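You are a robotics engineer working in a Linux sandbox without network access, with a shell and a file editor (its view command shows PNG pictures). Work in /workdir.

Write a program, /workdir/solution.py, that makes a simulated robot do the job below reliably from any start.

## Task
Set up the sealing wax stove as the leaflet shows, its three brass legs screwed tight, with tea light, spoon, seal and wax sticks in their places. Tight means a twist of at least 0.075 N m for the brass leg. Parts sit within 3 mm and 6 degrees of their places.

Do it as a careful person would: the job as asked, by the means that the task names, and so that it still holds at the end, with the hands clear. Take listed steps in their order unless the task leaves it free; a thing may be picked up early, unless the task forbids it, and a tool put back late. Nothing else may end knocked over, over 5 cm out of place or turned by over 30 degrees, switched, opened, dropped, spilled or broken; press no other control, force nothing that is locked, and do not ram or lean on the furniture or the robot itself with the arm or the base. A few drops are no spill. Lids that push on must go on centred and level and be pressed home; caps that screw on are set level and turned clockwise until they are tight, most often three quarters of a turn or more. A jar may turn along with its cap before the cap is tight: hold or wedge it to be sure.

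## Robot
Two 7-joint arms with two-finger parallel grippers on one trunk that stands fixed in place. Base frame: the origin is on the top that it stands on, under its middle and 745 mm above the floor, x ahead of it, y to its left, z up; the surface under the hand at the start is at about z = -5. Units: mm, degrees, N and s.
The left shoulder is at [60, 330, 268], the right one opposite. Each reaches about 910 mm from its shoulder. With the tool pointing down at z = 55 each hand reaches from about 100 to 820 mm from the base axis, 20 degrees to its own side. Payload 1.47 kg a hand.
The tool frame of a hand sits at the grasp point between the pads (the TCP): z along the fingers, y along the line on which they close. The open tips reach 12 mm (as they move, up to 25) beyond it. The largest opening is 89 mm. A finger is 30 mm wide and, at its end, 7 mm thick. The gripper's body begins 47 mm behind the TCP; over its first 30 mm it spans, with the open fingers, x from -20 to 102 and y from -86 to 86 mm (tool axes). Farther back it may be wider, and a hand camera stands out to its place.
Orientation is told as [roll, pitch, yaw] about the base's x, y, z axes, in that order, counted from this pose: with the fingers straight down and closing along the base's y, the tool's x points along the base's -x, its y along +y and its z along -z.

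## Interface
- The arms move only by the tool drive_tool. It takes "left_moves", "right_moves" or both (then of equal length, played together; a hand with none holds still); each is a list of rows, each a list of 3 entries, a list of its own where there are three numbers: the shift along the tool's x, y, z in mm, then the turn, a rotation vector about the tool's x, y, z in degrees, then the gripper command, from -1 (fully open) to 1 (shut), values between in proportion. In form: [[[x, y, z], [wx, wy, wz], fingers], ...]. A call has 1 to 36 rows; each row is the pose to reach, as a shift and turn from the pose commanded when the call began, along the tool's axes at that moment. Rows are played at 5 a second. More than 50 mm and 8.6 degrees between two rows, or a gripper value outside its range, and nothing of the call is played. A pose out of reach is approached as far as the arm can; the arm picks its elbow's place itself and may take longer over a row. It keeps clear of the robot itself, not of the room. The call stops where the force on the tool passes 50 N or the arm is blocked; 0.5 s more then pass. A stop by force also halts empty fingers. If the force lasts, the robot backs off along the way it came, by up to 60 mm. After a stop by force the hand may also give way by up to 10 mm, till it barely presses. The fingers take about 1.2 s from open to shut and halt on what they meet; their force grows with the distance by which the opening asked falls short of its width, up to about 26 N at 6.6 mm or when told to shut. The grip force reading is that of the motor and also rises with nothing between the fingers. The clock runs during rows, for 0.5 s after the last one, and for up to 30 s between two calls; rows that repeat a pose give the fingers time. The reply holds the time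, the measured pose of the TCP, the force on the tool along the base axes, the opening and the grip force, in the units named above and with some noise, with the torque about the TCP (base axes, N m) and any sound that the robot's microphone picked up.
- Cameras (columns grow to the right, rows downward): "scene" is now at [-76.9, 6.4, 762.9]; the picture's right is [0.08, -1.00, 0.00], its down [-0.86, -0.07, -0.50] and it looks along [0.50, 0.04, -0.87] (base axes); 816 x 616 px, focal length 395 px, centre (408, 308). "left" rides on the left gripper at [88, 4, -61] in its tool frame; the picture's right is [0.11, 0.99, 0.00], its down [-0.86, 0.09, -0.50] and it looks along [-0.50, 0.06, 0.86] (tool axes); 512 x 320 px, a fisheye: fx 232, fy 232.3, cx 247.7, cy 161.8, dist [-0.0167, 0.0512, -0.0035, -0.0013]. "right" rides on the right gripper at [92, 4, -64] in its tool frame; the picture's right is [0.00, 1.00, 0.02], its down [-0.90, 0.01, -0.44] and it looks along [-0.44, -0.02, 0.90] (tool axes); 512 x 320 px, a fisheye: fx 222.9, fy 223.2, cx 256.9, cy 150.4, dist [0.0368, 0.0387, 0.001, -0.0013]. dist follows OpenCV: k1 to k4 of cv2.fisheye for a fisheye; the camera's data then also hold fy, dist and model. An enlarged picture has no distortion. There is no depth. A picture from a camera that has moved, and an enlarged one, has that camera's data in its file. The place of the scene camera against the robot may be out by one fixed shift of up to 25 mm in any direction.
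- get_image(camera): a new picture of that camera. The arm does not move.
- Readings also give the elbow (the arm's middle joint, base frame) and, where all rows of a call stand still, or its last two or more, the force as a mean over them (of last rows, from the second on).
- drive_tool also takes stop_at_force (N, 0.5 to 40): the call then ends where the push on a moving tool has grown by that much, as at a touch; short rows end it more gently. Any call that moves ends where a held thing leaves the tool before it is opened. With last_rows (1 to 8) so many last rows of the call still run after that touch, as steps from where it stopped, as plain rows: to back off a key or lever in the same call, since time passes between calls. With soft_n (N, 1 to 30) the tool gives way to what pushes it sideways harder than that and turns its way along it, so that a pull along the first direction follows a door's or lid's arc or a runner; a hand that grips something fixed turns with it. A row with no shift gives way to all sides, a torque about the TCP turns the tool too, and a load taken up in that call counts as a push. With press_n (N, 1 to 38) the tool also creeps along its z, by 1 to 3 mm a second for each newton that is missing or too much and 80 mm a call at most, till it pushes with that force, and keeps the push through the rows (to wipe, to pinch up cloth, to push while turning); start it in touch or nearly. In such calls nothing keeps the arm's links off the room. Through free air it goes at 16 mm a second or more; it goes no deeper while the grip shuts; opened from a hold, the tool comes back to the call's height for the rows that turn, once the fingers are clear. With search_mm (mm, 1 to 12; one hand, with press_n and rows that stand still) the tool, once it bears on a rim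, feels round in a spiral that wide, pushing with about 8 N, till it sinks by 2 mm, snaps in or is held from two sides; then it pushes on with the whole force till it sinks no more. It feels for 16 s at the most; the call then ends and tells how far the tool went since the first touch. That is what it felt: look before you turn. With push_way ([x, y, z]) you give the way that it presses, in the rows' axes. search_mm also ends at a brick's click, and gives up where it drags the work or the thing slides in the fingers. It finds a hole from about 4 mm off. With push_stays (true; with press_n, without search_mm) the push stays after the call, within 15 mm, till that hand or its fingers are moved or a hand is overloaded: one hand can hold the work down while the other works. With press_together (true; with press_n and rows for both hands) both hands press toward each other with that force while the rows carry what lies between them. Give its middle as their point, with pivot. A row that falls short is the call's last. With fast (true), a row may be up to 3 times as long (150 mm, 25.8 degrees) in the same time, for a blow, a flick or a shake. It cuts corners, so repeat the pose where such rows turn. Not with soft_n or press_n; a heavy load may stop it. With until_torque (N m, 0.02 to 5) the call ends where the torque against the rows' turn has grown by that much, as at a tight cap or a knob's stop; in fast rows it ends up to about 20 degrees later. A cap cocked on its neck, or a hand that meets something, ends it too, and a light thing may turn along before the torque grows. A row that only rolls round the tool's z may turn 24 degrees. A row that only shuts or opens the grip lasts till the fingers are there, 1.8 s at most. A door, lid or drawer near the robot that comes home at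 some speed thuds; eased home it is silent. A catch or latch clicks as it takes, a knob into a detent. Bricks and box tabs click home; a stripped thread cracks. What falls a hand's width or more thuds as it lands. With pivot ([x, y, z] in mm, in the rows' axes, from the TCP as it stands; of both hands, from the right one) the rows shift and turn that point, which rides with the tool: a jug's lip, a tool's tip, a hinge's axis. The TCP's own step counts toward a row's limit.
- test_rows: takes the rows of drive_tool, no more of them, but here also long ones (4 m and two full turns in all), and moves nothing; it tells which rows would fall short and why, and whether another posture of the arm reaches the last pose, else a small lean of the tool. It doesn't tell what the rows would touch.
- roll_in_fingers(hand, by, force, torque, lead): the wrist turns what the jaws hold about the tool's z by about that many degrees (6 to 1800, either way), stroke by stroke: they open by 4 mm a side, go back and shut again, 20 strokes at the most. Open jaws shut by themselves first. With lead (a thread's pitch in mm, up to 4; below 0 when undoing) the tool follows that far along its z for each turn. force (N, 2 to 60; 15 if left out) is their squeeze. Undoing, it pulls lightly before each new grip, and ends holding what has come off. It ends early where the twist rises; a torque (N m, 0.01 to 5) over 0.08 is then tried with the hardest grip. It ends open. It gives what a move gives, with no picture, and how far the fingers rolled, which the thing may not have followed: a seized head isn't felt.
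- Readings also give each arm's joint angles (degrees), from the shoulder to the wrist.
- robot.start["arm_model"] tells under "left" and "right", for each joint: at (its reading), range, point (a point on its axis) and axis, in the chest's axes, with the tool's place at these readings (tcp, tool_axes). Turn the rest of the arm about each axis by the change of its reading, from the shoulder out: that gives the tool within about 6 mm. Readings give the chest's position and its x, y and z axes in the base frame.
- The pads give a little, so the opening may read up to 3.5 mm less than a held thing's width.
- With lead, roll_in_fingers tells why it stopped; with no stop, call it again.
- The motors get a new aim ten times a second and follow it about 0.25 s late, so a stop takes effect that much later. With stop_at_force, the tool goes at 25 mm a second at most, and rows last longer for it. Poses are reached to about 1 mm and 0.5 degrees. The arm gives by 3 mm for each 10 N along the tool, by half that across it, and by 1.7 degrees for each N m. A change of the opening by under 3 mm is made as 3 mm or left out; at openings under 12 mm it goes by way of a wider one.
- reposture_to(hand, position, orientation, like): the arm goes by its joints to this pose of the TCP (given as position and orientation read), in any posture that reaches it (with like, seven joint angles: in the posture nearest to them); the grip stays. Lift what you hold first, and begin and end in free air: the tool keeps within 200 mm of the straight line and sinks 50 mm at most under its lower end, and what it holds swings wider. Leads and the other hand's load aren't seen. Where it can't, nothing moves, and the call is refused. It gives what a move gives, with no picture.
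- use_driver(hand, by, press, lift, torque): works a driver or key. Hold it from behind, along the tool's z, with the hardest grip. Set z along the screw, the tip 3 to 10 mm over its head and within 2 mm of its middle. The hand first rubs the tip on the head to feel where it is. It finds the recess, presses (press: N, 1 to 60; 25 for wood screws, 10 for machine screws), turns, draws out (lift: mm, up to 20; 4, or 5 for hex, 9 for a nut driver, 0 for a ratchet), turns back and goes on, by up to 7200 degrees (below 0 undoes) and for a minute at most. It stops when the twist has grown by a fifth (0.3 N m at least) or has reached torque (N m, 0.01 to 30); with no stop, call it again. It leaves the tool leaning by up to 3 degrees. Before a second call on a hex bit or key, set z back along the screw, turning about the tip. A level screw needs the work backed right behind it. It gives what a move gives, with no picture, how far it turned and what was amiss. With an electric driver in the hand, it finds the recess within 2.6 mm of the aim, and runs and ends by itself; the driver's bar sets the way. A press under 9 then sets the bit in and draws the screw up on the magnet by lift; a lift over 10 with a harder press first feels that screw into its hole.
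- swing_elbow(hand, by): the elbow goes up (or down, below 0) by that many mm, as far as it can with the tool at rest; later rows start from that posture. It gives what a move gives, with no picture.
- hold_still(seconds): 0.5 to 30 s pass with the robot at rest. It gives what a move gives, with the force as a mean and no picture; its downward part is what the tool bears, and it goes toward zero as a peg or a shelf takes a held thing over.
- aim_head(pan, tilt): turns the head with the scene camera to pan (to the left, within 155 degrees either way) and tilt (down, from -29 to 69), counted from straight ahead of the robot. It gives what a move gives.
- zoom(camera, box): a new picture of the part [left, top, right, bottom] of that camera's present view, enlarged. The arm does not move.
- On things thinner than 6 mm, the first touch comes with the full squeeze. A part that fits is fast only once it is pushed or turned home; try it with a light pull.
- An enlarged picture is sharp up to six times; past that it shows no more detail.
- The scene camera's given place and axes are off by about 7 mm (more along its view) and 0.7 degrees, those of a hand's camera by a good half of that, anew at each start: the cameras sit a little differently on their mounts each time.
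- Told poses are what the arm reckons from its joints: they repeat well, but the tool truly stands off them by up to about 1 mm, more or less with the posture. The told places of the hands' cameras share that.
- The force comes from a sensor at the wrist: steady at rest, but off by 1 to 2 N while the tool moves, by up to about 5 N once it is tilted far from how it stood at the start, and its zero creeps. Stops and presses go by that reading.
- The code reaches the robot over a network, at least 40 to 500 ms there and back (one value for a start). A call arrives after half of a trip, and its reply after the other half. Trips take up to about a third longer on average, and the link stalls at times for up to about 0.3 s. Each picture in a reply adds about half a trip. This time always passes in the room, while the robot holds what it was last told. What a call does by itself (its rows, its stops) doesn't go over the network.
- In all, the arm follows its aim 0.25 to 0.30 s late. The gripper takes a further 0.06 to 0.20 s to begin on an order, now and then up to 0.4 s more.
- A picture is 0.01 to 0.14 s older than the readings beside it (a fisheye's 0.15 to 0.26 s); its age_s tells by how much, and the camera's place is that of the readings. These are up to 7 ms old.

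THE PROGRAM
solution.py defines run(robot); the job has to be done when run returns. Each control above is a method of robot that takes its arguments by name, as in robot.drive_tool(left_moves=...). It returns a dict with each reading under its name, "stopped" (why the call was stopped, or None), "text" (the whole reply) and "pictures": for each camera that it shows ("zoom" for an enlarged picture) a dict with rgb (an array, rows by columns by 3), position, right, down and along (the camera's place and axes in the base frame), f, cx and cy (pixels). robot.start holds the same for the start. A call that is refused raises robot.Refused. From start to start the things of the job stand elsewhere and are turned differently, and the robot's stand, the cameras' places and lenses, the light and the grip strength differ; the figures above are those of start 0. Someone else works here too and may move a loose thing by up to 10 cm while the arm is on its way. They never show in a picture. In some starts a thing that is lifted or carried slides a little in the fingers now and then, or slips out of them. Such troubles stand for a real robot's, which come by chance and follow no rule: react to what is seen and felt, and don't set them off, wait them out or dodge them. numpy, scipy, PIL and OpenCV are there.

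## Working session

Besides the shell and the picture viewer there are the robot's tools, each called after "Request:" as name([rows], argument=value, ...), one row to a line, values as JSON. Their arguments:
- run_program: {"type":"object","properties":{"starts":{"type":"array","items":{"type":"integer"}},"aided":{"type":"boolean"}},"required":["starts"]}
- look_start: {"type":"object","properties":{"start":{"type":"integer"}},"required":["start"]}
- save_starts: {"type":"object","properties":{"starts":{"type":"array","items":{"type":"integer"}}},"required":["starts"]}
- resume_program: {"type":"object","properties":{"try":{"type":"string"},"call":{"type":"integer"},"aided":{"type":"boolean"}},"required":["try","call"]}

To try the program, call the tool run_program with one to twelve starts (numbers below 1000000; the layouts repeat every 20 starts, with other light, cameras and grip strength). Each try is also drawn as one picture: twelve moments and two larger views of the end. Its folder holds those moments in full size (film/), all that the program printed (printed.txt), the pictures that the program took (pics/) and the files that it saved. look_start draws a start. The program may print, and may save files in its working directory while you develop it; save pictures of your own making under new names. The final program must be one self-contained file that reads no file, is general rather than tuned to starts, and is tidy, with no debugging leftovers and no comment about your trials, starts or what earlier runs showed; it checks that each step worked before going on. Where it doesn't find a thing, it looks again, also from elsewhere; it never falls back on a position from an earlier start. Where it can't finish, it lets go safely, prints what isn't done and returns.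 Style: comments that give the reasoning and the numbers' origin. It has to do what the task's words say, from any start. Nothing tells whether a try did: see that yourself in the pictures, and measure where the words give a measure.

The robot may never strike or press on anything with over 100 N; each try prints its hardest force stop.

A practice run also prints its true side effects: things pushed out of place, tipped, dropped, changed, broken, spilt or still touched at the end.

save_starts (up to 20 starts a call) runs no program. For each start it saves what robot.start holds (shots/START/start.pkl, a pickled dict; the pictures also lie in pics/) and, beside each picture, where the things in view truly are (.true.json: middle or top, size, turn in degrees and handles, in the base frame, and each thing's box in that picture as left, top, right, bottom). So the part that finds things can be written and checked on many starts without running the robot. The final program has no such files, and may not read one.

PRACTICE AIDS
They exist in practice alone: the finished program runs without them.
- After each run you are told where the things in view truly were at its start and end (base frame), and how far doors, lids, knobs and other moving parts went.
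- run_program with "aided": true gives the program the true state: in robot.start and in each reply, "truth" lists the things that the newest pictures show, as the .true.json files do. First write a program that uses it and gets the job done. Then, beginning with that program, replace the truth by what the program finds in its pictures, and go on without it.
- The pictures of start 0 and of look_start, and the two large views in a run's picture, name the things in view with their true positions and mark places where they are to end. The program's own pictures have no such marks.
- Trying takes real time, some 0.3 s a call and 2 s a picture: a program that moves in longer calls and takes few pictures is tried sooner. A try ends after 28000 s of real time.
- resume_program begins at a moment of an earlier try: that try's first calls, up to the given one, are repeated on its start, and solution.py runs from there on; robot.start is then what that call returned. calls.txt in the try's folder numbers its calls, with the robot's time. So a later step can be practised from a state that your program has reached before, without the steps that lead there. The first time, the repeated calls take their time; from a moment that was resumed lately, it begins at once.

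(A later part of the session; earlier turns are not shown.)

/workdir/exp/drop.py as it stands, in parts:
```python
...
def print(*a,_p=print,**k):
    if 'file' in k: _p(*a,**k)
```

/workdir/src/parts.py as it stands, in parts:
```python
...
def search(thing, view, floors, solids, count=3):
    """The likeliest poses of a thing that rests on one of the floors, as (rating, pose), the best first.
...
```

Request:
run_program(starts=[241,243,246,247,250,253,256,259,260,262,265,271], aided=true)

```text
start 241: the program ran to its end; ended at 2908 s after 1448 calls; force stops 0; side effects: none; picture: runs/026_start241/film.png
truly, at the start (base frame, mm): red wax stick middle [249.0, -211.0, 39.0], turned 6.0 degrees; blue wax stick middle [247.0, -252.0, 39.0], turned 87.0 degrees; tea light middle [297.0, 175.0, 9.0], turned 55.0 degrees; wooden stove ring middle [466.0, 296.0, 6.0], turned -58.0 degrees; melting spoon middle [367.0, -174.0, 14.0], turned 116.0 degrees; seal stamp middle [207.0, 6.0, 38.0], turned 130.0 degrees; brass leg middle [253.0, 344.0, 2.0], turned 88.0 degrees; brass leg middle [231.0, 110.0, 8.0], turned -150.0 degrees; brass leg middle [170.0, 241.0, -3.0], turned 179.0 degrees; leaflet middle [609.0, -5.0, 123.0], turned -94.0 degrees; marble stove base middle [317.0, 11.0, 41.0], turned -93.0 degrees; green project board middle [335.0, 10.0, 2.0], turned -93.0 degrees
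truly, at the end (base frame, mm): red wax stick middle [348.0, -43.0, 45.0], turned 177.0 degrees; blue wax stick middle [345.0, -74.0, 45.0], turned 86.0 degrees; tea light middle [319.0, 56.0, 23.0], turned 28.0 degrees; wooden stove ring middle [319.0, 56.0, 68.0], turned -93.0 degrees; melting spoon middle [317.0, 19.0, 73.0], turned -93.0 degrees; seal stamp middle [287.0, -59.0, 52.0], turned -143.0 degrees; brass leg middle [290.0, 41.0, 47.0], turned -137.0 degrees; brass leg middle [346.0, 38.0, 47.0], turned -90.0 degrees; brass leg middle [321.0, 88.0, 47.0], turned 162.0 degrees

start 243: the program ran to its end; ended at 2868 s after 1499 calls; force stops 0; side effects: none; picture: runs/026_start243/film.png
truly, at the start (base frame, mm): red wax stick middle [261.0, -280.0, 42.0], turned -5.0 degrees; blue wax stick middle [256.0, -239.0, 42.0], turned -78.0 degrees; tea light middle [390.0, -3.0, 12.0], turned -141.0 degrees; wooden stove ring middle [325.0, 293.0, 9.0], turned 168.0 degrees; melting spoon middle [404.0, -189.0, 17.0], turned 160.0 degrees; seal stamp middle [178.0, -9.0, 41.0], turned -75.0 degrees; brass leg middle [228.0, 280.0, 12.0], turned 48.0 degrees; brass leg middle [92.0, 93.0, 0.0], turned 167.0 degrees; brass leg middle [182.0, 88.0, 12.0], turned -88.0 degrees; leaflet middle [571.0, 49.0, 126.0], turned -85.0 degrees; marble stove base middle [288.0, -6.0, 45.0], turned -84.0 degrees; green project board middle [307.0, -4.0, 6.0], turned -84.0 degrees
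truly, at the end (base frame, mm): red wax stick middle [327.0, -53.0, 49.0], turned -84.0 degrees; blue wax stick middle [331.0, -86.0, 49.0], turned -174.0 degrees; tea light middle [284.0, 40.0, 26.0], turned -107.0 degrees; wooden stove ring middle [333.0, 46.0, 45.0], turned -84.0 degrees; melting spoon middle [289.0, 2.0, 60.0], turned -83.0 degrees; seal stamp middle [270.0, -80.0, 55.0], turned -66.0 degrees; brass leg middle [280.0, 72.0, 51.0], turned 84.0 degrees; brass leg middle [257.0, 20.0, 51.0], turned 78.0 degrees; brass leg middle [314.0, 26.0, 51.0], turned -75.0 degrees; leaflet middle [571.0, 49.0, 126.0], turned -85.0 degrees

start 246: the program ran to its end; ended at 2940 s after 1348 calls; force stops 0; side effects: none; picture: runs/026_start246/film.png
truly, at the start (base frame, mm): red wax stick middle [266.0, -327.0, 42.0], turned -2.0 degrees; blue wax stick middle [275.0, -351.0, 42.0], turned 98.0 degrees; tea light middle [441.0, -79.0, 10.0], turned 53.0 degrees; wooden stove ring middle [396.0, 205.0, 7.0], turned -109.0 degrees; melting spoon middle [383.0, -265.0, 15.0], turned 26.0 degrees; seal stamp middle [221.0, -288.0, 41.0], turned -76.0 degrees; brass leg middle [234.0, 159.0, 10.0], turned 139.0 degrees; brass leg middle [226.0, -153.0, 10.0], turned 127.0 degrees; brass leg middle [163.0, -17.0, -2.0], turned -91.0 degrees; leaflet middle [618.0, -49.0, 123.0], turned -84.0 degrees; marble stove base middle [330.0, -77.0, 44.0], turned -84.0 degrees; green project board middle [350.0, -75.0, 3.0], turned -84.0 degrees
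truly, at the end (base frame, mm): red wax stick middle [370.0, -128.0, 49.0], turned -84.0 degrees; blue wax stick middle [374.0, -161.0, 49.0], turned 5.0 degrees; tea light middle [325.0, -31.0, 30.0], turned -79.0 degrees; wooden stove ring middle [325.0, -30.0, 73.0], turned 35.0 degrees; melting spoon middle [330.0, -68.0, 78.0], turned -85.0 degrees; seal stamp middle [310.0, -155.0, 56.0], turned 143.0 degrees; brass leg middle [322.0, 5.0, 51.0], turned -144.0 degrees; brass leg middle [357.0, -44.0, 51.0], turned -173.0 degrees; brass leg middle [297.0, -49.0, 51.0], turned 52.0 degrees; marble stove base middle [330.0, -76.0, 44.0], turned -84.0 degrees; green project board middle [350.0, -75.0, 3.0], turned -84.0 degrees; leaflet middle [618.0, -49.0, 123.0], turned -84.0 degrees

start 247: the program ran to its end; ended at 1889 s after 875 calls; force stops 0; side effects: none; picture: runs/026_start247/film.png
truly, at the start (base frame, mm): red wax stick middle [299.0, -245.0, 48.0], turned -95.0 degrees; blue wax stick middle [277.0, -286.0, 48.0], turned 22.0 degrees; tea light middle [486.0, -41.0, 18.0], turned -152.0 degrees; wooden stove ring middle [440.0, 243.0, 15.0], turned -53.0 degrees; melting spoon middle [452.0, -220.0, 17.0], turned 174.0 degrees; seal stamp middle [272.0, -198.0, 47.0], turned 166.0 degrees; brass leg middle [306.0, 204.0, 18.0], turned -113.0 degrees; brass leg middle [181.0, 174.0, 6.0], turned -3.0 degrees; brass leg middle [243.0, -4.0, 18.0], turned 7.0 degrees; marble stove base middle [348.0, -13.0, 51.0], turned -88.0 degrees; green project board middle [367.0, -12.0, 11.0], turned -88.0 degrees; leaflet middle [645.0, -11.0, 132.0], turned -89.0 degrees
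truly, at the end (base frame, mm): red wax stick middle [384.0, -65.0, 55.0], turned -88.0 degrees; blue wax stick middle [385.0, -97.0, 55.0], turned -88.0 degrees; tea light middle [348.0, 33.0, 32.0], turned -58.0 degrees; wooden stove ring middle [347.0, 33.0, 79.0], turned 152.0 degrees; melting spoon middle [349.0, -5.0, 83.0], turned -88.0 degrees; seal stamp middle [325.0, -87.0, 62.0], turned -27.0 degrees; brass leg middle [319.0, 15.0, 57.0], turned 85.0 degrees; brass leg middle [376.0, 17.0, 57.0], turned -47.0 degrees; brass leg middle [346.0, 66.0, 57.0], turned 152.0 degrees; marble stove base middle [348.0, -13.0, 51.0], turned -88.0 degrees; green project board middle [367.0, -12.0, 11.0], turned -88.0 degrees

start 250: the program ran to its end; ended at 2841 s after 1175 calls; force stops 0; side effects: none; picture: runs/026_start250/film.png
truly, at the start (base frame, mm): red wax stick middle [278.0, -197.0, 48.0], turned -74.0 degrees; blue wax stick middle [274.0, -156.0, 48.0], turned 98.0 degrees; tea light middle [441.0, 91.0, 18.0], turned -141.0 degrees; wooden stove ring middle [308.0, 387.0, 15.0], turned 174.0 degrees; melting spoon middle [433.0, -26.0, 17.0], turned -75.0 degrees; seal stamp middle [171.0, -157.0, 36.0], turned -7.0 degrees; brass leg middle [251.0, 316.0, 17.0], turned 161.0 degrees; brass leg middle [246.0, 206.0, 17.0], turned 15.0 degrees; brass leg middle [209.0, 86.0, 17.0], turned -95.0 degrees; leaflet middle [599.0, 98.0, 131.0], turned -86.0 degrees; marble stove base middle [310.0, 81.0, 51.0], turned -85.0 degrees; green project board middle [329.0, 82.0, 11.0], turned -85.0 degrees
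truly, at the end (base frame, mm): red wax stick middle [349.0, 32.0, 55.0], turned -85.0 degrees; blue wax stick middle [352.0, 0.0, 55.0], turned 95.0 degrees; tea light middle [314.0, 136.0, 39.0], turned -125.0 degrees; wooden stove ring middle [305.0, 128.0, 79.0], turned 35.0 degrees; melting spoon middle [309.0, 90.0, 93.0], turned -85.0 degrees; seal stamp middle [290.0, 6.0, 62.0], turned -79.0 degrees; brass leg middle [335.0, 114.0, 57.0], turned 87.0 degrees; brass leg middle [302.0, 161.0, 57.0], turned -163.0 degrees; brass leg middle [278.0, 108.0, 57.0], turned 178.0 degrees; leaflet middle [599.0, 98.0, 131.0], turned -86.0 degrees; marble stove base middle [309.0, 82.0, 51.0], turned -85.0 degrees; green project board middle [329.0, 83.0, 11.0], turned -85.0 degrees

start 253: the program ran to its end; ended at 2950 s after 1414 calls; force stops 0; side effects: none; picture: runs/026_start253/film.png
truly, at the start (base frame, mm): red wax stick middle [238.0, -300.0, 43.0], turned 79.0 degrees; blue wax stick middle [216.0, -331.0, 43.0], turned 179.0 degrees; tea light middle [385.0, 23.0, 11.0], turned 99.0 degrees; wooden stove ring middle [300.0, 278.0, 7.0], turned 72.0 degrees; melting spoon middle [301.0, -222.0, 16.0], turned 13.0 degrees; seal stamp middle [165.0, -239.0, 42.0], turned 36.0 degrees; brass leg middle [237.0, 297.0, -1.0], turned -149.0 degrees; brass leg middle [218.0, -69.0, 11.0], turned 150.0 degrees; brass leg middle [250.0, 75.0, 11.0], turned -125.0 degrees; leaflet middle [585.0, -54.0, 124.0], turned -90.0 degrees; marble stove base middle [296.0, -57.0, 46.0], turned -90.0 degrees; green project board middle [316.0, -56.0, 4.0], turned -90.0 degrees
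truly, at the end (base frame, mm): red wax stick middle [331.0, -111.0, 50.0], turned 93.0 degrees; blue wax stick middle [344.0, -100.0, 31.0], turned -60.0 degrees; tea light middle [280.0, 4.0, 33.0], turned 103.0 degrees; wooden stove ring middle [293.0, -8.0, 75.0], turned 151.0 degrees; melting spoon middle [294.0, -48.0, 80.0], turned -89.0 degrees; seal stamp middle [268.0, -134.0, 57.0], turned -88.0 degrees; brass leg middle [324.0, -25.0, 52.0], turned 44.0 degrees; brass leg middle [263.0, -26.0, 52.0], turned 13.0 degrees; brass leg middle [292.0, 27.0, 52.0], turned -100.0 degrees; leaflet middle [585.0, -54.0, 124.0], turned -90.0 degrees; marble stove base middle [294.0, -56.0, 46.0], turned -89.0 degrees; green project board middle [316.0, -56.0, 4.0], turned -90.0 degrees

start 256: the program ran to its end; ended at 3054 s after 1467 calls; force stops 0; side effects: wax light was dropped, not set down; picture: runs/026_start256/film.png
truly, at the start (base frame, mm): red wax stick middle [225.0, -414.0, 49.0], turned -4.0 degrees; blue wax stick middle [207.0, -374.0, 49.0], turned 168.0 degrees; tea light middle [392.0, 65.0, 18.0], turned -29.0 degrees; wooden stove ring middle [479.0, 106.0, 15.0], turned -21.0 degrees; melting spoon middle [311.0, -368.0, 17.0], turned -172.0 degrees; seal stamp middle [193.0, -441.0, 48.0], turned 73.0 degrees; brass leg middle [239.0, 93.0, 18.0], turned -31.0 degrees; brass leg middle [160.0, -110.0, 11.0], turned 179.0 degrees; brass leg middle [141.0, -269.0, 11.0], turned 178.0 degrees; marble stove base middle [312.0, -142.0, 52.0], turned -96.0 degrees; green project board middle [332.0, -145.0, 11.0], turned -96.0 degrees; leaflet middle [600.0, -173.0, 131.0], turned -96.0 degrees
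truly, at the end (base frame, mm): red wax stick middle [342.0, -201.0, 56.0], turned -96.0 degrees; blue wax stick middle [338.0, -233.0, 56.0], turned -97.0 degrees; tea light middle [309.0, -85.0, 40.0], turned 20.0 degrees; wooden stove ring middle [318.0, -96.0, 81.0], turned 144.0 degrees; melting spoon middle [314.0, -134.0, 85.0], turned -96.0 degrees; seal stamp middle [278.0, -214.0, 63.0], turned 71.0 degrees; brass leg middle [345.0, -116.0, 58.0], turned 153.0 degrees; brass leg middle [321.0, -62.0, 58.0], turned 45.0 degrees; brass leg middle [287.0, -109.0, 58.0], turned 145.0 degrees; leaflet middle [600.0, -173.0, 131.0], turned -96.0 degrees; marble stove base middle [313.0, -142.0, 52.0], turned -96.0 degrees; green project board middle [332.0, -144.0, 11.0], turned -96.0 degrees

start 259: the program ran to its end; ended at 2630 s after 1233 calls; force stops 0; side effects: none; picture: runs/026_start259/film.png
truly, at the start (base frame, mm): red wax stick middle [207.0, -303.0, 42.0], turned -89.0 degrees; blue wax stick middle [209.0, -262.0, 42.0], turned 88.0 degrees; tea light middle [386.0, 56.0, 12.0], turned 152.0 degrees; wooden stove ring middle [297.0, 225.0, 10.0], turned 131.0 degrees; melting spoon middle [358.0, -148.0, 17.0], turned -94.0 degrees; seal stamp middle [174.0, -14.0, 41.0], turned 126.0 degrees; brass leg middle [202.0, 298.0, 1.0], turned 103.0 degrees; brass leg middle [193.0, 103.0, 12.0], turned 51.0 degrees; brass leg middle [192.0, 190.0, 12.0], turned 3.0 degrees; marble stove base middle [273.0, -40.0, 44.0], turned -92.0 degrees; leaflet middle [564.0, 24.0, 126.0], turned -93.0 degrees; green project board middle [292.0, -40.0, 6.0], turned -92.0 degrees
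truly, at the end (base frame, mm): red wax stick middle [304.0, -92.0, 48.0], turned -92.0 degrees; blue wax stick middle [303.0, -124.0, 48.0], turned -3.0 degrees; tea light middle [269.0, -20.0, 33.0], turned -29.0 degrees; wooden stove ring middle [275.0, 4.0, 72.0], turned 147.0 degrees; melting spoon middle [274.0, -32.0, 76.0], turned -93.0 degrees; seal stamp middle [244.0, -111.0, 55.0], turned -158.0 degrees; brass leg middle [247.0, -10.0, 50.0], turned -97.0 degrees; brass leg middle [303.0, -12.0, 50.0], turned 36.0 degrees; brass leg middle [277.0, 37.0, 50.0], turned -59.0 degrees; leaflet middle [564.0, 24.0, 126.0], turned -93.0 degrees; marble stove base middle [273.0, -39.0, 44.0], turned -93.0 degrees; green project board middle [292.0, -40.0, 6.0], turned -92.0 degrees

start 260: the program ran to its end; ended at 1951 s after 855 calls; force stops 0; side effects: none; picture: runs/026_start260/film.png
truly, at the start (base frame, mm): red wax stick middle [274.0, -246.0, 47.0], turned -91.0 degrees; blue wax stick middle [304.0, -191.0, 47.0], turned 164.0 degrees; tea light middle [526.0, 145.0, 15.0], turned 70.0 degrees; wooden stove ring middle [424.0, 332.0, 12.0], turned 74.0 degrees; melting spoon middle [391.0, -131.0, 20.0], turned -2.0 degrees; seal stamp middle [208.0, -198.0, 46.0], turned 1.0 degrees; brass leg middle [231.0, 273.0, 10.0], turned 170.0 degrees; brass leg middle [277.0, 126.0, 15.0], turned 58.0 degrees; brass leg middle [264.0, -38.0, 15.0], turned 82.0 degrees; marble stove base middle [362.0, 31.0, 50.0], turned -96.0 degrees; green project board middle [382.0, 29.0, 8.0], turned -96.0 degrees; leaflet middle [650.0, 1.0, 128.0], turned -96.0 degrees
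truly, at the end (base frame, mm): red wax stick middle [392.0, -27.0, 54.0], turned -6.0 degrees; blue wax stick middle [388.0, -61.0, 54.0], turned -6.0 degrees; tea light middle [368.0, 78.0, 30.0], turned 171.0 degrees; wooden stove ring middle [367.0, 78.0, 79.0], turned 144.0 degrees; melting spoon middle [362.0, 40.0, 83.0], turned -96.0 degrees; seal stamp middle [326.0, -44.0, 61.0], turned -5.0 degrees; brass leg middle [335.0, 64.0, 56.0], turned -38.0 degrees; brass leg middle [395.0, 58.0, 56.0], turned -31.0 degrees; brass leg middle [370.0, 113.0, 56.0], turned -100.0 degrees; marble stove base middle [362.0, 31.0, 50.0], turned -96.0 degrees; green project board middle [382.0, 29.0, 8.0], turned -96.0 degrees

start 262: the program ran to its end; ended at 3814 s after 1693 calls; force stops 0; side effects: wax light was dropped, not set down; picture: runs/026_start262/film.png
truly, at the start (base frame, mm): red wax stick middle [247.0, -264.0, 48.0], turned 82.0 degrees; blue wax stick middle [269.0, -224.0, 48.0], turned 175.0 degrees; tea light middle [471.0, -45.0, 18.0], turned -111.0 degrees; wooden stove ring middle [447.0, 300.0, 15.0], turned -146.0 degrees; melting spoon middle [417.0, -174.0, 23.0], turned 81.0 degrees; seal stamp middle [208.0, -286.0, 47.0], turned 57.0 degrees; brass leg middle [273.0, 297.0, 18.0], turned -102.0 degrees; brass leg middle [234.0, 110.0, 18.0], turned 110.0 degrees; brass leg middle [203.0, 141.0, 18.0], turned -166.0 degrees; leaflet middle [610.0, 12.0, 132.0], turned -89.0 degrees; marble stove base middle [321.0, 6.0, 51.0], turned -89.0 degrees; green project board middle [340.0, 7.0, 12.0], turned -89.0 degrees
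truly, at the end (base frame, mm): red wax stick middle [247.0, -264.0, 48.0], turned 82.0 degrees; blue wax stick middle [269.0, -224.0, 48.0], turned 175.0 degrees; tea light middle [318.0, 35.0, 39.0], turned -29.0 degrees; wooden stove ring middle [321.0, 52.0, 73.0], turned 38.0 degrees; melting spoon middle [417.0, -175.0, 23.0], turned 81.0 degrees; seal stamp middle [208.0, -287.0, 47.0], turned 57.0 degrees; brass leg middle [504.0, 131.0, 6.0], turned -171.0 degrees; brass leg middle [320.0, 85.0, 57.0], turned 7.0 degrees; brass leg middle [292.0, 35.0, 57.0], turned -113.0 degrees; leaflet middle [610.0, 12.0, 132.0], turned -89.0 degrees

start 265: the program ran to its end; ended at 3647 s after 1701 calls; force stops 0; side effects: none; picture: runs/026_start265/film.png
truly, at the start (base frame, mm): red wax stick middle [275.0, -202.0, 45.0], turned 91.0 degrees; blue wax stick middle [285.0, -136.0, 45.0], turned 0.0 degrees; tea light middle [451.0, 48.0, 15.0], turned 171.0 degrees; wooden stove ring middle [362.0, 406.0, 7.0], turned -126.0 degrees; melting spoon middle [335.0, -130.0, 14.0], turned -100.0 degrees; seal stamp middle [227.0, 130.0, 44.0], turned -103.0 degrees; brass leg middle [207.0, 297.0, 15.0], turned 164.0 degrees; brass leg middle [166.0, 38.0, 4.0], turned 166.0 degrees; brass leg middle [224.0, 50.0, 15.0], turned -122.0 degrees; leaflet middle [606.0, 75.0, 129.0], turned -89.0 degrees; marble stove base middle [326.0, 64.0, 47.0], turned -89.0 degrees; green project board middle [344.0, 64.0, 9.0], turned -89.0 degrees
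truly, at the end (base frame, mm): red wax stick middle [344.0, -25.0, 33.0], turned 174.0 degrees; blue wax stick middle [454.0, 99.0, 45.0], turned -90.0 degrees; tea light middle [325.0, 111.0, 39.0], turned -134.0 degrees; wooden stove ring middle [325.0, 111.0, 74.0], turned 151.0 degrees; melting spoon middle [265.0, 50.0, 25.0], turned -55.0 degrees; seal stamp middle [300.0, -6.0, 58.0], turned 105.0 degrees; brass leg middle [324.0, 143.0, 53.0], turned -162.0 degrees; brass leg middle [297.0, 94.0, 53.0], turned 84.0 degrees; brass leg middle [353.0, 95.0, 53.0], turned 100.0 degrees; leaflet middle [606.0, 75.0, 129.0], turned -89.0 degrees; marble stove base middle [325.0, 66.0, 47.0], turned -89.0 degrees; green project board middle [344.0, 65.0, 9.0], turned -89.0 degrees

start 271: the program ran to its end; ended at 2331 s after 885 calls; force stops 0; side effects: none; picture: runs/026_start271/film.png
truly, at the start (base frame, mm): red wax stick middle [309.0, -300.0, 48.0], turned 96.0 degrees; blue wax stick middle [326.0, -254.0, 48.0], turned 100.0 degrees; tea light middle [454.0, 103.0, 17.0], turned 65.0 degrees; wooden stove ring middle [393.0, 275.0, 14.0], turned 120.0 degrees; melting spoon middle [477.0, -148.0, 16.0], turned -93.0 degrees; seal stamp middle [264.0, -102.0, 47.0], turned 17.0 degrees; brass leg middle [301.0, 204.0, 17.0], turned -152.0 degrees; brass leg middle [218.0, 92.0, 17.0], turned 99.0 degrees; brass leg middle [173.0, 75.0, 5.0], turned -50.0 degrees; marble stove base middle [340.0, -20.0, 51.0], turned -84.0 degrees; green project board middle [359.0, -18.0, 11.0], turned -84.0 degrees; leaflet middle [627.0, 9.0, 131.0], turned -84.0 degrees
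truly, at the end (base frame, mm): red wax stick middle [379.0, -68.0, 55.0], turned 96.0 degrees; blue wax stick middle [382.0, -102.0, 55.0], turned 96.0 degrees; tea light middle [335.0, 28.0, 32.0], turned -19.0 degrees; wooden stove ring middle [335.0, 27.0, 79.0], turned -84.0 degrees; melting spoon middle [257.0, -13.0, 19.0], turned -62.0 degrees; seal stamp middle [320.0, -96.0, 62.0], turned -168.0 degrees; brass leg middle [365.0, 13.0, 57.0], turned 167.0 degrees; brass leg middle [307.0, 8.0, 57.0], turned -159.0 degrees; brass leg middle [331.0, 61.0, 57.0], turned -70.0 degrees; marble stove base middle [339.0, -19.0, 51.0], turned -84.0 degrees; green project board middle [359.0, -18.0, 11.0], turned -84.0 degrees
```

```bash
cd /workdir; cat > x14.py <<'E'
import re,sys,glob
for f in sorted(glob.glob('runs/%s_start*/log.txt'%sys.argv[1])):
    out=[]; on=False
    for l in open(f):
        if not l.startswith('#'): continue
        n=l.split()[0][1:]
        if 'DROP' in l: out.append('\n  %s DROP %s:'%(n,re.search(r'DROP (.*?) \[',l)[1])); on=True
        elif 'TROUBLE' in l:
            t=re.sub(r'the (brass leg|tea light|stove ring|spoon|seal|\w+ wax stick)','',l.split('TROUBLE')[1].strip()).strip()
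            if not (t=='slipped' and out and out[-1].endswith(':')): out.append('!'+t[:22]+('' if on else '(%s %s)'%(n,l.split()[3])))
        elif re.search('SKIP|CRASH|GIVING',l): out.append(l.split()[1]); on=False
        elif on and (m:=re.match(r'#\d+ \[(\d+)\] (found|perched|locate|seated|near) (\w+).*? (\d\.\d\d) .* tilt (\S+)(?: err \[(.*)\] tt (\S+))?',l)):
            e=max(abs(float(x)) for x in m[6].split()) if m[6] else -1
            if m[2]=='seated' and float(m[4])>.33 and e<2.5: out.append('OK'); on=False
            elif m[2]!='near': out.append('%s%s%s/e%.0f/t%.0f,%s'%(m[2][0].upper(),m[1],m[4][1:],e,float(m[5]),m[7]))
        elif on and ' pick ' in l: out.append('pick')
        elif on and 'twist' in l: out.append('OK'); on=False
    print(f[14:17],'\n'.join(s[:430] for s in ' '.join(out).split('\n')))
E
python x14.py 026
```

```text
241 
  166 DROP brass leg: F26.79/e1/t90,90 L27.76/e1/t92,90 pick L30.75/e0/t0,0 pick OK 
  479 DROP tea light: P47.57/e28/t8,180 L48.49/e1/t0,180 F49.59/e1/t0,180 L50.00/e1/t0,180 P51.50/e1/t5,180 L52.00/e1/t5,180 P53.58/e28/t14,180 L54.49/e1/t0,180 P55.58/e28/t10,180 L56.39/e1/t0,180 !does not show clearly P57.56/e28/t16,180 L58.00/e28/t16,180 P59.49/e1/t2,180 L60.00/e1/t2,180 P61.60/e28/t22,180 L62.49/e1/t0,180 P63.48/e29/t69,180 L64.54/e1/t0,180 pick OK 
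  902 DROP spoon: P74.57/e1/t47,46 L75.56/e2/t46,46 pick !no clear way for the r F81.66/e1/t8,8 L82.71/e2/t9,8 pick OK 
  1128 DROP red wax stick: F92.75/e2/t111,111 L93.82/e0/t110,111 pick L96.75/e0/t90,90 pick !slipped F98.87/e1/t0,180 L99.67/e3/t0,180 pick OK 
  1287 DROP blue wax stick: F105.82/e0/t90,90 L106.76/e1/t90,90 pick !no clear way for the l L110.78/e0/t90,90 pick L113.65/e0/t0,180 pick OK
243 
  236 DROP brass leg: F29.62/e1/t90,90 L30.60/e1/t88,90 pick L33.65/e0/t0,0 pick OK 
  524 DROP stove ring: P48.55/e0/t62,63 L49.56/e1/t61,63 L50.67/e1/t0,0 pick L53.58/e1/t61,63 !no hand can bring  to  L54.57/e1/t62,63 !no hand can bring  to  L55.52/e1/t62,63 !no hand can bring  to  L56.48/e2/t62,63 !no hand can bring  to  L57.52/e0/t62,63 SKIP !no hand can bring  to (665 hand) !is nowhere to be seen(871 spoon) SKIP !is nowhere to be seen(1005 spoon) 
  1032 DROP seal: F71.74/e1/t90,90 L72.73/e0/t90,90 pick !no clear way for the l L76.73/e1/t90,90 pick L79.74/e1/t0,0 pick OK 
  1310 DROP red wax stick: F85.63/e21/t0,0 L86.32/e37/t93,0 F87.67/e32/t90,0 L88.54/e0/t0,0 L89.47/e9/t1,0 pick !is no longer where it  F91.63/e21/t0,0 L92.66/e0/t0,0 pick 
  1385 DROP blue wax stick: F94.75/e0/t0,0 L95.67/e0/t0,0 pick OK
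246 !is no longer where it (90 brass) 
  162 DROP brass leg: F26.81/e1/t90,90 L27.84/e0/t90,90 pick L30.82/e1/t91,90 pick !slipped F32.83/e1/t0,0 L33.79/e1/t0,0 pick !slipped F35.83/e0/t0,0 L36.79/e1/t0,0 pick OK !slipped(458 brass) 
  596 DROP tea light: P56.49/e2/t17,165 L57.48/e2/t15,165 P58.50/e3/t15,165 L59.25/e44/t60,165 P60.50/e3/t13,165 L61.00/e3/t13,165 P62.45/e3/t14,165 L63.48/e2/t15,165 P64.50/e2/t13,165 L65.36/e2/t15,165 !does not show clearly P66.44/e2/t14,165 L67.35/e1/t15,165 P68.52/e2/t18,165 L69.34/e1/t15,165 P70.49/e3/t17,165 L71.49/e2/t16,165 P72.51/e2/t14,165 L73.28/e11/t6,165 P74.50/e2/t17,165 L75.47/e2/t14,165 SKIP !does not show clea
  1061 DROP spoon: P83.65/e0/t10,9 L84.58/e0/t10,9 pick OK 
  1178 DROP seal: F90.67/e0/t0,0 L91.69/e0/t0,0 pick OK
247 
  520 DROP spoon: P49.62/e0/t49,48 L50.57/e1/t48,48 pick L53.78/e2/t9,8 pick OK 
  662 DROP seal: F59.83/e1/t90,90 L60.71/e1/t91,90 pick L63.78/e1/t0,0 pick OK
250 
  256 DROP brass leg: P32.53/e1/t0,0 L33.54/e0/t0,0 pick OK 
  463 DROP tea light: P44.52/e1/t2,180 L45.41/e0/t0,180 P46.55/e1/t3,180 L47.00/e1/t3,180 P48.51/e1/t3,180 L49.41/e0/t0,180 P50.49/e2/t5,180 L51.42/e0/t0,180 P52.51/e1/t2,180 L53.40/e0/t0,180 !does not show clearly P54.53/e1/t4,180 L55.00/e1/t4,180 P56.52/e0/t4,180 L57.00/e0/t4,180 P58.48/e2/t2,180 L59.00/e2/t2,180 P60.55/e1/t2,180 L61.43/e0/t0,180 P62.52/e1/t2,180 L63.43/e0/t0,180 SKIP !does not show clearly(833 tea) 
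  910 DROP spoon: P71.60/e7/t4,173 L72.62/e48/t8,173 L73.56/e6/t4,173 L74.54/e6/t5,173 pick S77.48/e7/t0,174 L78.62/e1/t0,0 pick OK
253 
  323 DROP brass leg: P35.53/e2/t7,0 L36.55/e1/t0,0 pick OK 
  438 DROP tea light: P41.50/e1/t2,0 L42.41/e1/t0,0 P43.52/e1/t2,0 L44.48/e1/t0,0 P45.50/e0/t3,0 L46.46/e0/t1,0 P47.50/e0/t2,0 L48.42/e1/t1,0 P49.51/e1/t2,0 L50.42/e1/t0,0 !does not show clearly P51.49/e0/t2,0 L52.41/e1/t1,0 P53.48/e0/t2,0 L54.00/e0/t2,0 P55.50/e0/t2,0 L56.44/e1/t1,0 P57.49/e0/t2,0 L58.30/e126/t40,0 P59.51/e0/t2,0 L60.30/e126/t41,0 SKIP !does not show clearly(823 tea) 
  849 DROP stove ring: F64.49/e9/t15,16 L65.55/e1/t15,16 pick !is stuck L67.56/e1/t15,16 pick !is stuck L69.56/e1/t16,16 pick !is stuck L71.54/e1/t15,16 pick OK 
  1089 DROP seal: F81.81/e1/t90,90 L82.71/e1/t90,90 pick !no clear way for the l L86.75/e1/t90,90 pick !is no longer where it  L88.74/e0/t90,90 L89.77/e0/t90,90 pick L92.74/e0/t0,0 pick OK 
  1332 DROP blue wax stick: F102.67/e1/t90,90 L103.76/e0/t90,90 !no hand can bring  to  L104.74/e0/t90,90 !no hand can bring  to  L105.68/e0/t90,90 !no hand can bring  to  L106.70/e0/t90,90 !no hand can bring  to  L107.70/e0/t90,90 SKIP !no hand can bring  to (1408 hand)
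256 !the right arm does not(106 right) !the right arm does not(346 right) !slipped(376 brass) !the right arm does not(398 right) !slipped(531 tea) !slipped(564 tea) !does not show clearly(744 tea) SKIP !does not show clearly(942 tea) 
  1029 DROP spoon: P77.57/e0/t23,23 L78.59/e0/t23,23 pick OK 
  1185 DROP red wax stick: F88.82/e2/t86,90 L89.73/e1/t90,90 pick L92.72/e1/t90,90 pick !is no longer where it  F94.89/e0/t90,90 L95.70/e0/t0,0 pick 
  1281 DROP blue wax stick: F97.73/e22/t0,1 L98.59/e1/t1,1 pick OK !the right arm does not(1364 right)
259 
  385 DROP tea light: P38.55/e25/t89,0 L39.28/e35/t15,0 P40.47/e2/t4,0 L41.38/e1/t1,0 P42.54/e25/t90,0 L43.24/e27/t21,0 P44.47/e1/t4,0 L45.38/e1/t2,0 P46.54/e25/t89,0 L47.28/e35/t14,0 !does not show clearly P48.53/e26/t87,0 L49.36/e1/t1,0 P50.49/e24/t32,0 L51.40/e0/t0,0 P52.50/e1/t4,0 L53.42/e1/t0,0 P54.48/e0/t4,0 L55.38/e1/t0,0 P56.51/e25/t87,0 L57.00/e25/t87,0 SKIP !does not show clearly(766 tea) 
  792 DROP stove ring: P61.56/e1/t0,0 L62.57/e1/t0,0 pick OK 
  997 DROP spoon: P68.63/e0/t1,0 L69.67/e1/t1,0 pick OK
260 !slipped(197 brass) !slipped(240 brass) !is no longer where it (676 red) !slipped(748 red) 
  783 DROP red wax stick: F71.82/e22/t0,0 L72.51/e3/t1,0 pick OK
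262 
  228 DROP brass leg: F29.78/e7/t85,90 L30.77/e0/t90,90 L31.57/e1/t0,0 pick L34.79/e1/t89,90 L35.79/e1/t1,0 pick L38.78/e1/t90,90 !no hand can bring  to  L39.81/e0/t91,90 pick L42.73/e1/t0,0 pick OK !no hand can bring  to (452 hand) !no hand can bring  to (464 hand) !no hand can bring  to (475 hand) SKIP !no hand can bring  to (496 hand) 
  525 DROP tea light: P52.53/e1/t4,0 L53.32/e28/t17,0 P54.51/e1/t4,0 L55.26/e27/t17,0 P56.52/e1/t4,0 L57.00/e1/t4,0 P58.52/e0/t4,0 L59.00/e0/t4,0 P60.52/e1/t4,0 L61.00/e1/t4,0 !does not show clearly P62.49/e1/t5,0 L63.40/e1/t1,0 P64.52/e1/t4,0 L65.39/e1/t1,0 P66.50/e1/t3,0 L67.37/e1/t1,0 P68.50/e1/t3,0 L69.00/e1/t3,0 P70.50/e1/t6,0 L71.28/e29/t18,0 SKIP !does not show clearly(905 tea) 
  930 DROP stove ring: F75.64/e1/t0,180 L76.66/e1/t0,180 pick S79.22/e4/t7,143 S80.20/e4/t7,143 S81.21/e3/t10,143 L82.58/e0/t36,143 pick L85.65/e1/t0,180 pick S88.18/e10/t5,142 S89.18/e10/t6,142 S90.24/e4/t14,142 L91.59/e1/t37,142 pick L94.68/e1/t0,180 pick S97.22/e5/t8,142 S98.20/e5/t8,142 S99.21/e4/t10,142 L100.59/e1/t38,142 pick L103.65/e1/t0,180 pick S106.19/e6/t5,142 S107.20/e10/t8,142 S108.24/e6/t13,142 L109.58/e0/t37,14
265 
  128 DROP brass leg: F23.61/e1/t0,0 L24.59/e0/t0,0 pick OK 
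  407 DROP tea light: P41.51/e9/t61,90 L42.00/e9/t61,90 P43.51/e8/t23,90 L44.00/e8/t23,90 P45.50/e9/t25,90 L46.29/e37/t12,90 P47.52/e11/t25,90 L48.00/e11/t25,90 P49.50/e9/t63,90 L50.00/e9/t63,90 !does not show clearly P51.51/e10/t23,90 L52.32/e11/t25,90 P53.51/e7/t36,90 L54.34/e19/t37,90 P55.47/e7/t27,90 L56.00/e7/t27,90 P57.55/e7/t35,90 L58.00/e7/t35,90 P59.51/e9/t64,90 L60.00/e9/t64,90 SKIP !does not show clearly(776 tea) 
  802 DROP stove ring: P64.52/e0/t10,11 L65.55/e1/t11,11 pick OK 
  915 DROP spoon: F71.53/e63/t11,39 L72.65/e1/t39,39 L73.72/e1/t39,39 L74.78/e1/t0,0 pick L77.62/e1/t37,39 L78.80/e1/t0,0 pick L81.70/e1/t38,39 !no hand can bring  to  L82.66/e1/t39,39 !no hand can bring  to  L83.65/e1/t38,39 !no hand can bring  to  L84.65/e1/t39,39 !no hand can bring  to  L85.66/e0/t38,39 SKIP !no hand can bring  to (1090 hand) 
  1118 DROP seal: F89.70/e0/t90,91 L90.69/e2/t91,91 pick L93.73/e1/t0,0 pick !does not go into its s L101.70/e1/t0,0 pick !does not go into its s L111.73/e0/t0,0 pick !does not go into its s L122.77/e1/t0,0 pick OK 
  1688 DROP red wax stick: CRASH
271 
  429 DROP stove ring: P42.51/e1/t0,0 L43.54/e1/t0,0 pick OK 
  541 DROP spoon: F49.58/e3/t8,173 L50.62/e9/t19,173 L51.59/e0/t0,0 pick L54.65/e10/t28,173 !no hand can bring  to  L55.57/e10/t35,173 !no hand can bring  to  L56.66/e11/t33,173 !no hand can bring  to  L57.63/e10/t32,173 !no hand can bring  to  L58.54/e11/t29,173 SKIP !no hand can bring  to (683 hand) 
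  711 DROP seal: F62.67/e1/t0,0 L63.61/e1/t0,0 pick OK
```

```bash
cd /workdir && wc -l src/*.py && cat mk.sh && ls
```

```text
   193 src/arm.py
   323 src/bench.py
    58 src/body.py
    89 src/calib.py
   485 src/job.py
   151 src/kin.py
   403 src/parts.py
    72 src/room.py
   120 src/route.py
   232 src/view.py
  2126 total
#!/bin/sh
# ./mk.sh -> dev build with hooks; ./mk.sh final -> DEV lines stripped
cd /workdir; F="src/kin.py src/body.py src/room.py src/route.py src/arm.py src/view.py src/parts.py src/calib.py src/bench.py src/job.py"
if [ "$1" = final ]; then cat $F | grep -v '# DEV$' > solution.py; else cat $F exp/hooks.py "$@" > solution.py; fi
python -m py_compile solution.py; wc -l solution.py
__pycache__
calib.pkl
dev.py
e.py
ed.py
exp
mk.sh
mont.py
old
pics
res.py
runs
shots
show.py
sim.py
solution.py
src
start0
starts.pkl
v1.py
v2.py
v3.py
v4.py
v5.py
v6.py
v7.py
v8.py
w1.py
w2.py
w3.py
x1.py
x10.py
x11.py
x12.py
x12b.py
x13.py
x14.py
x2.py
x3.py
x4.py
x5.py
x5b.py
x6.py
x7.py
x8.py
x9.py
```

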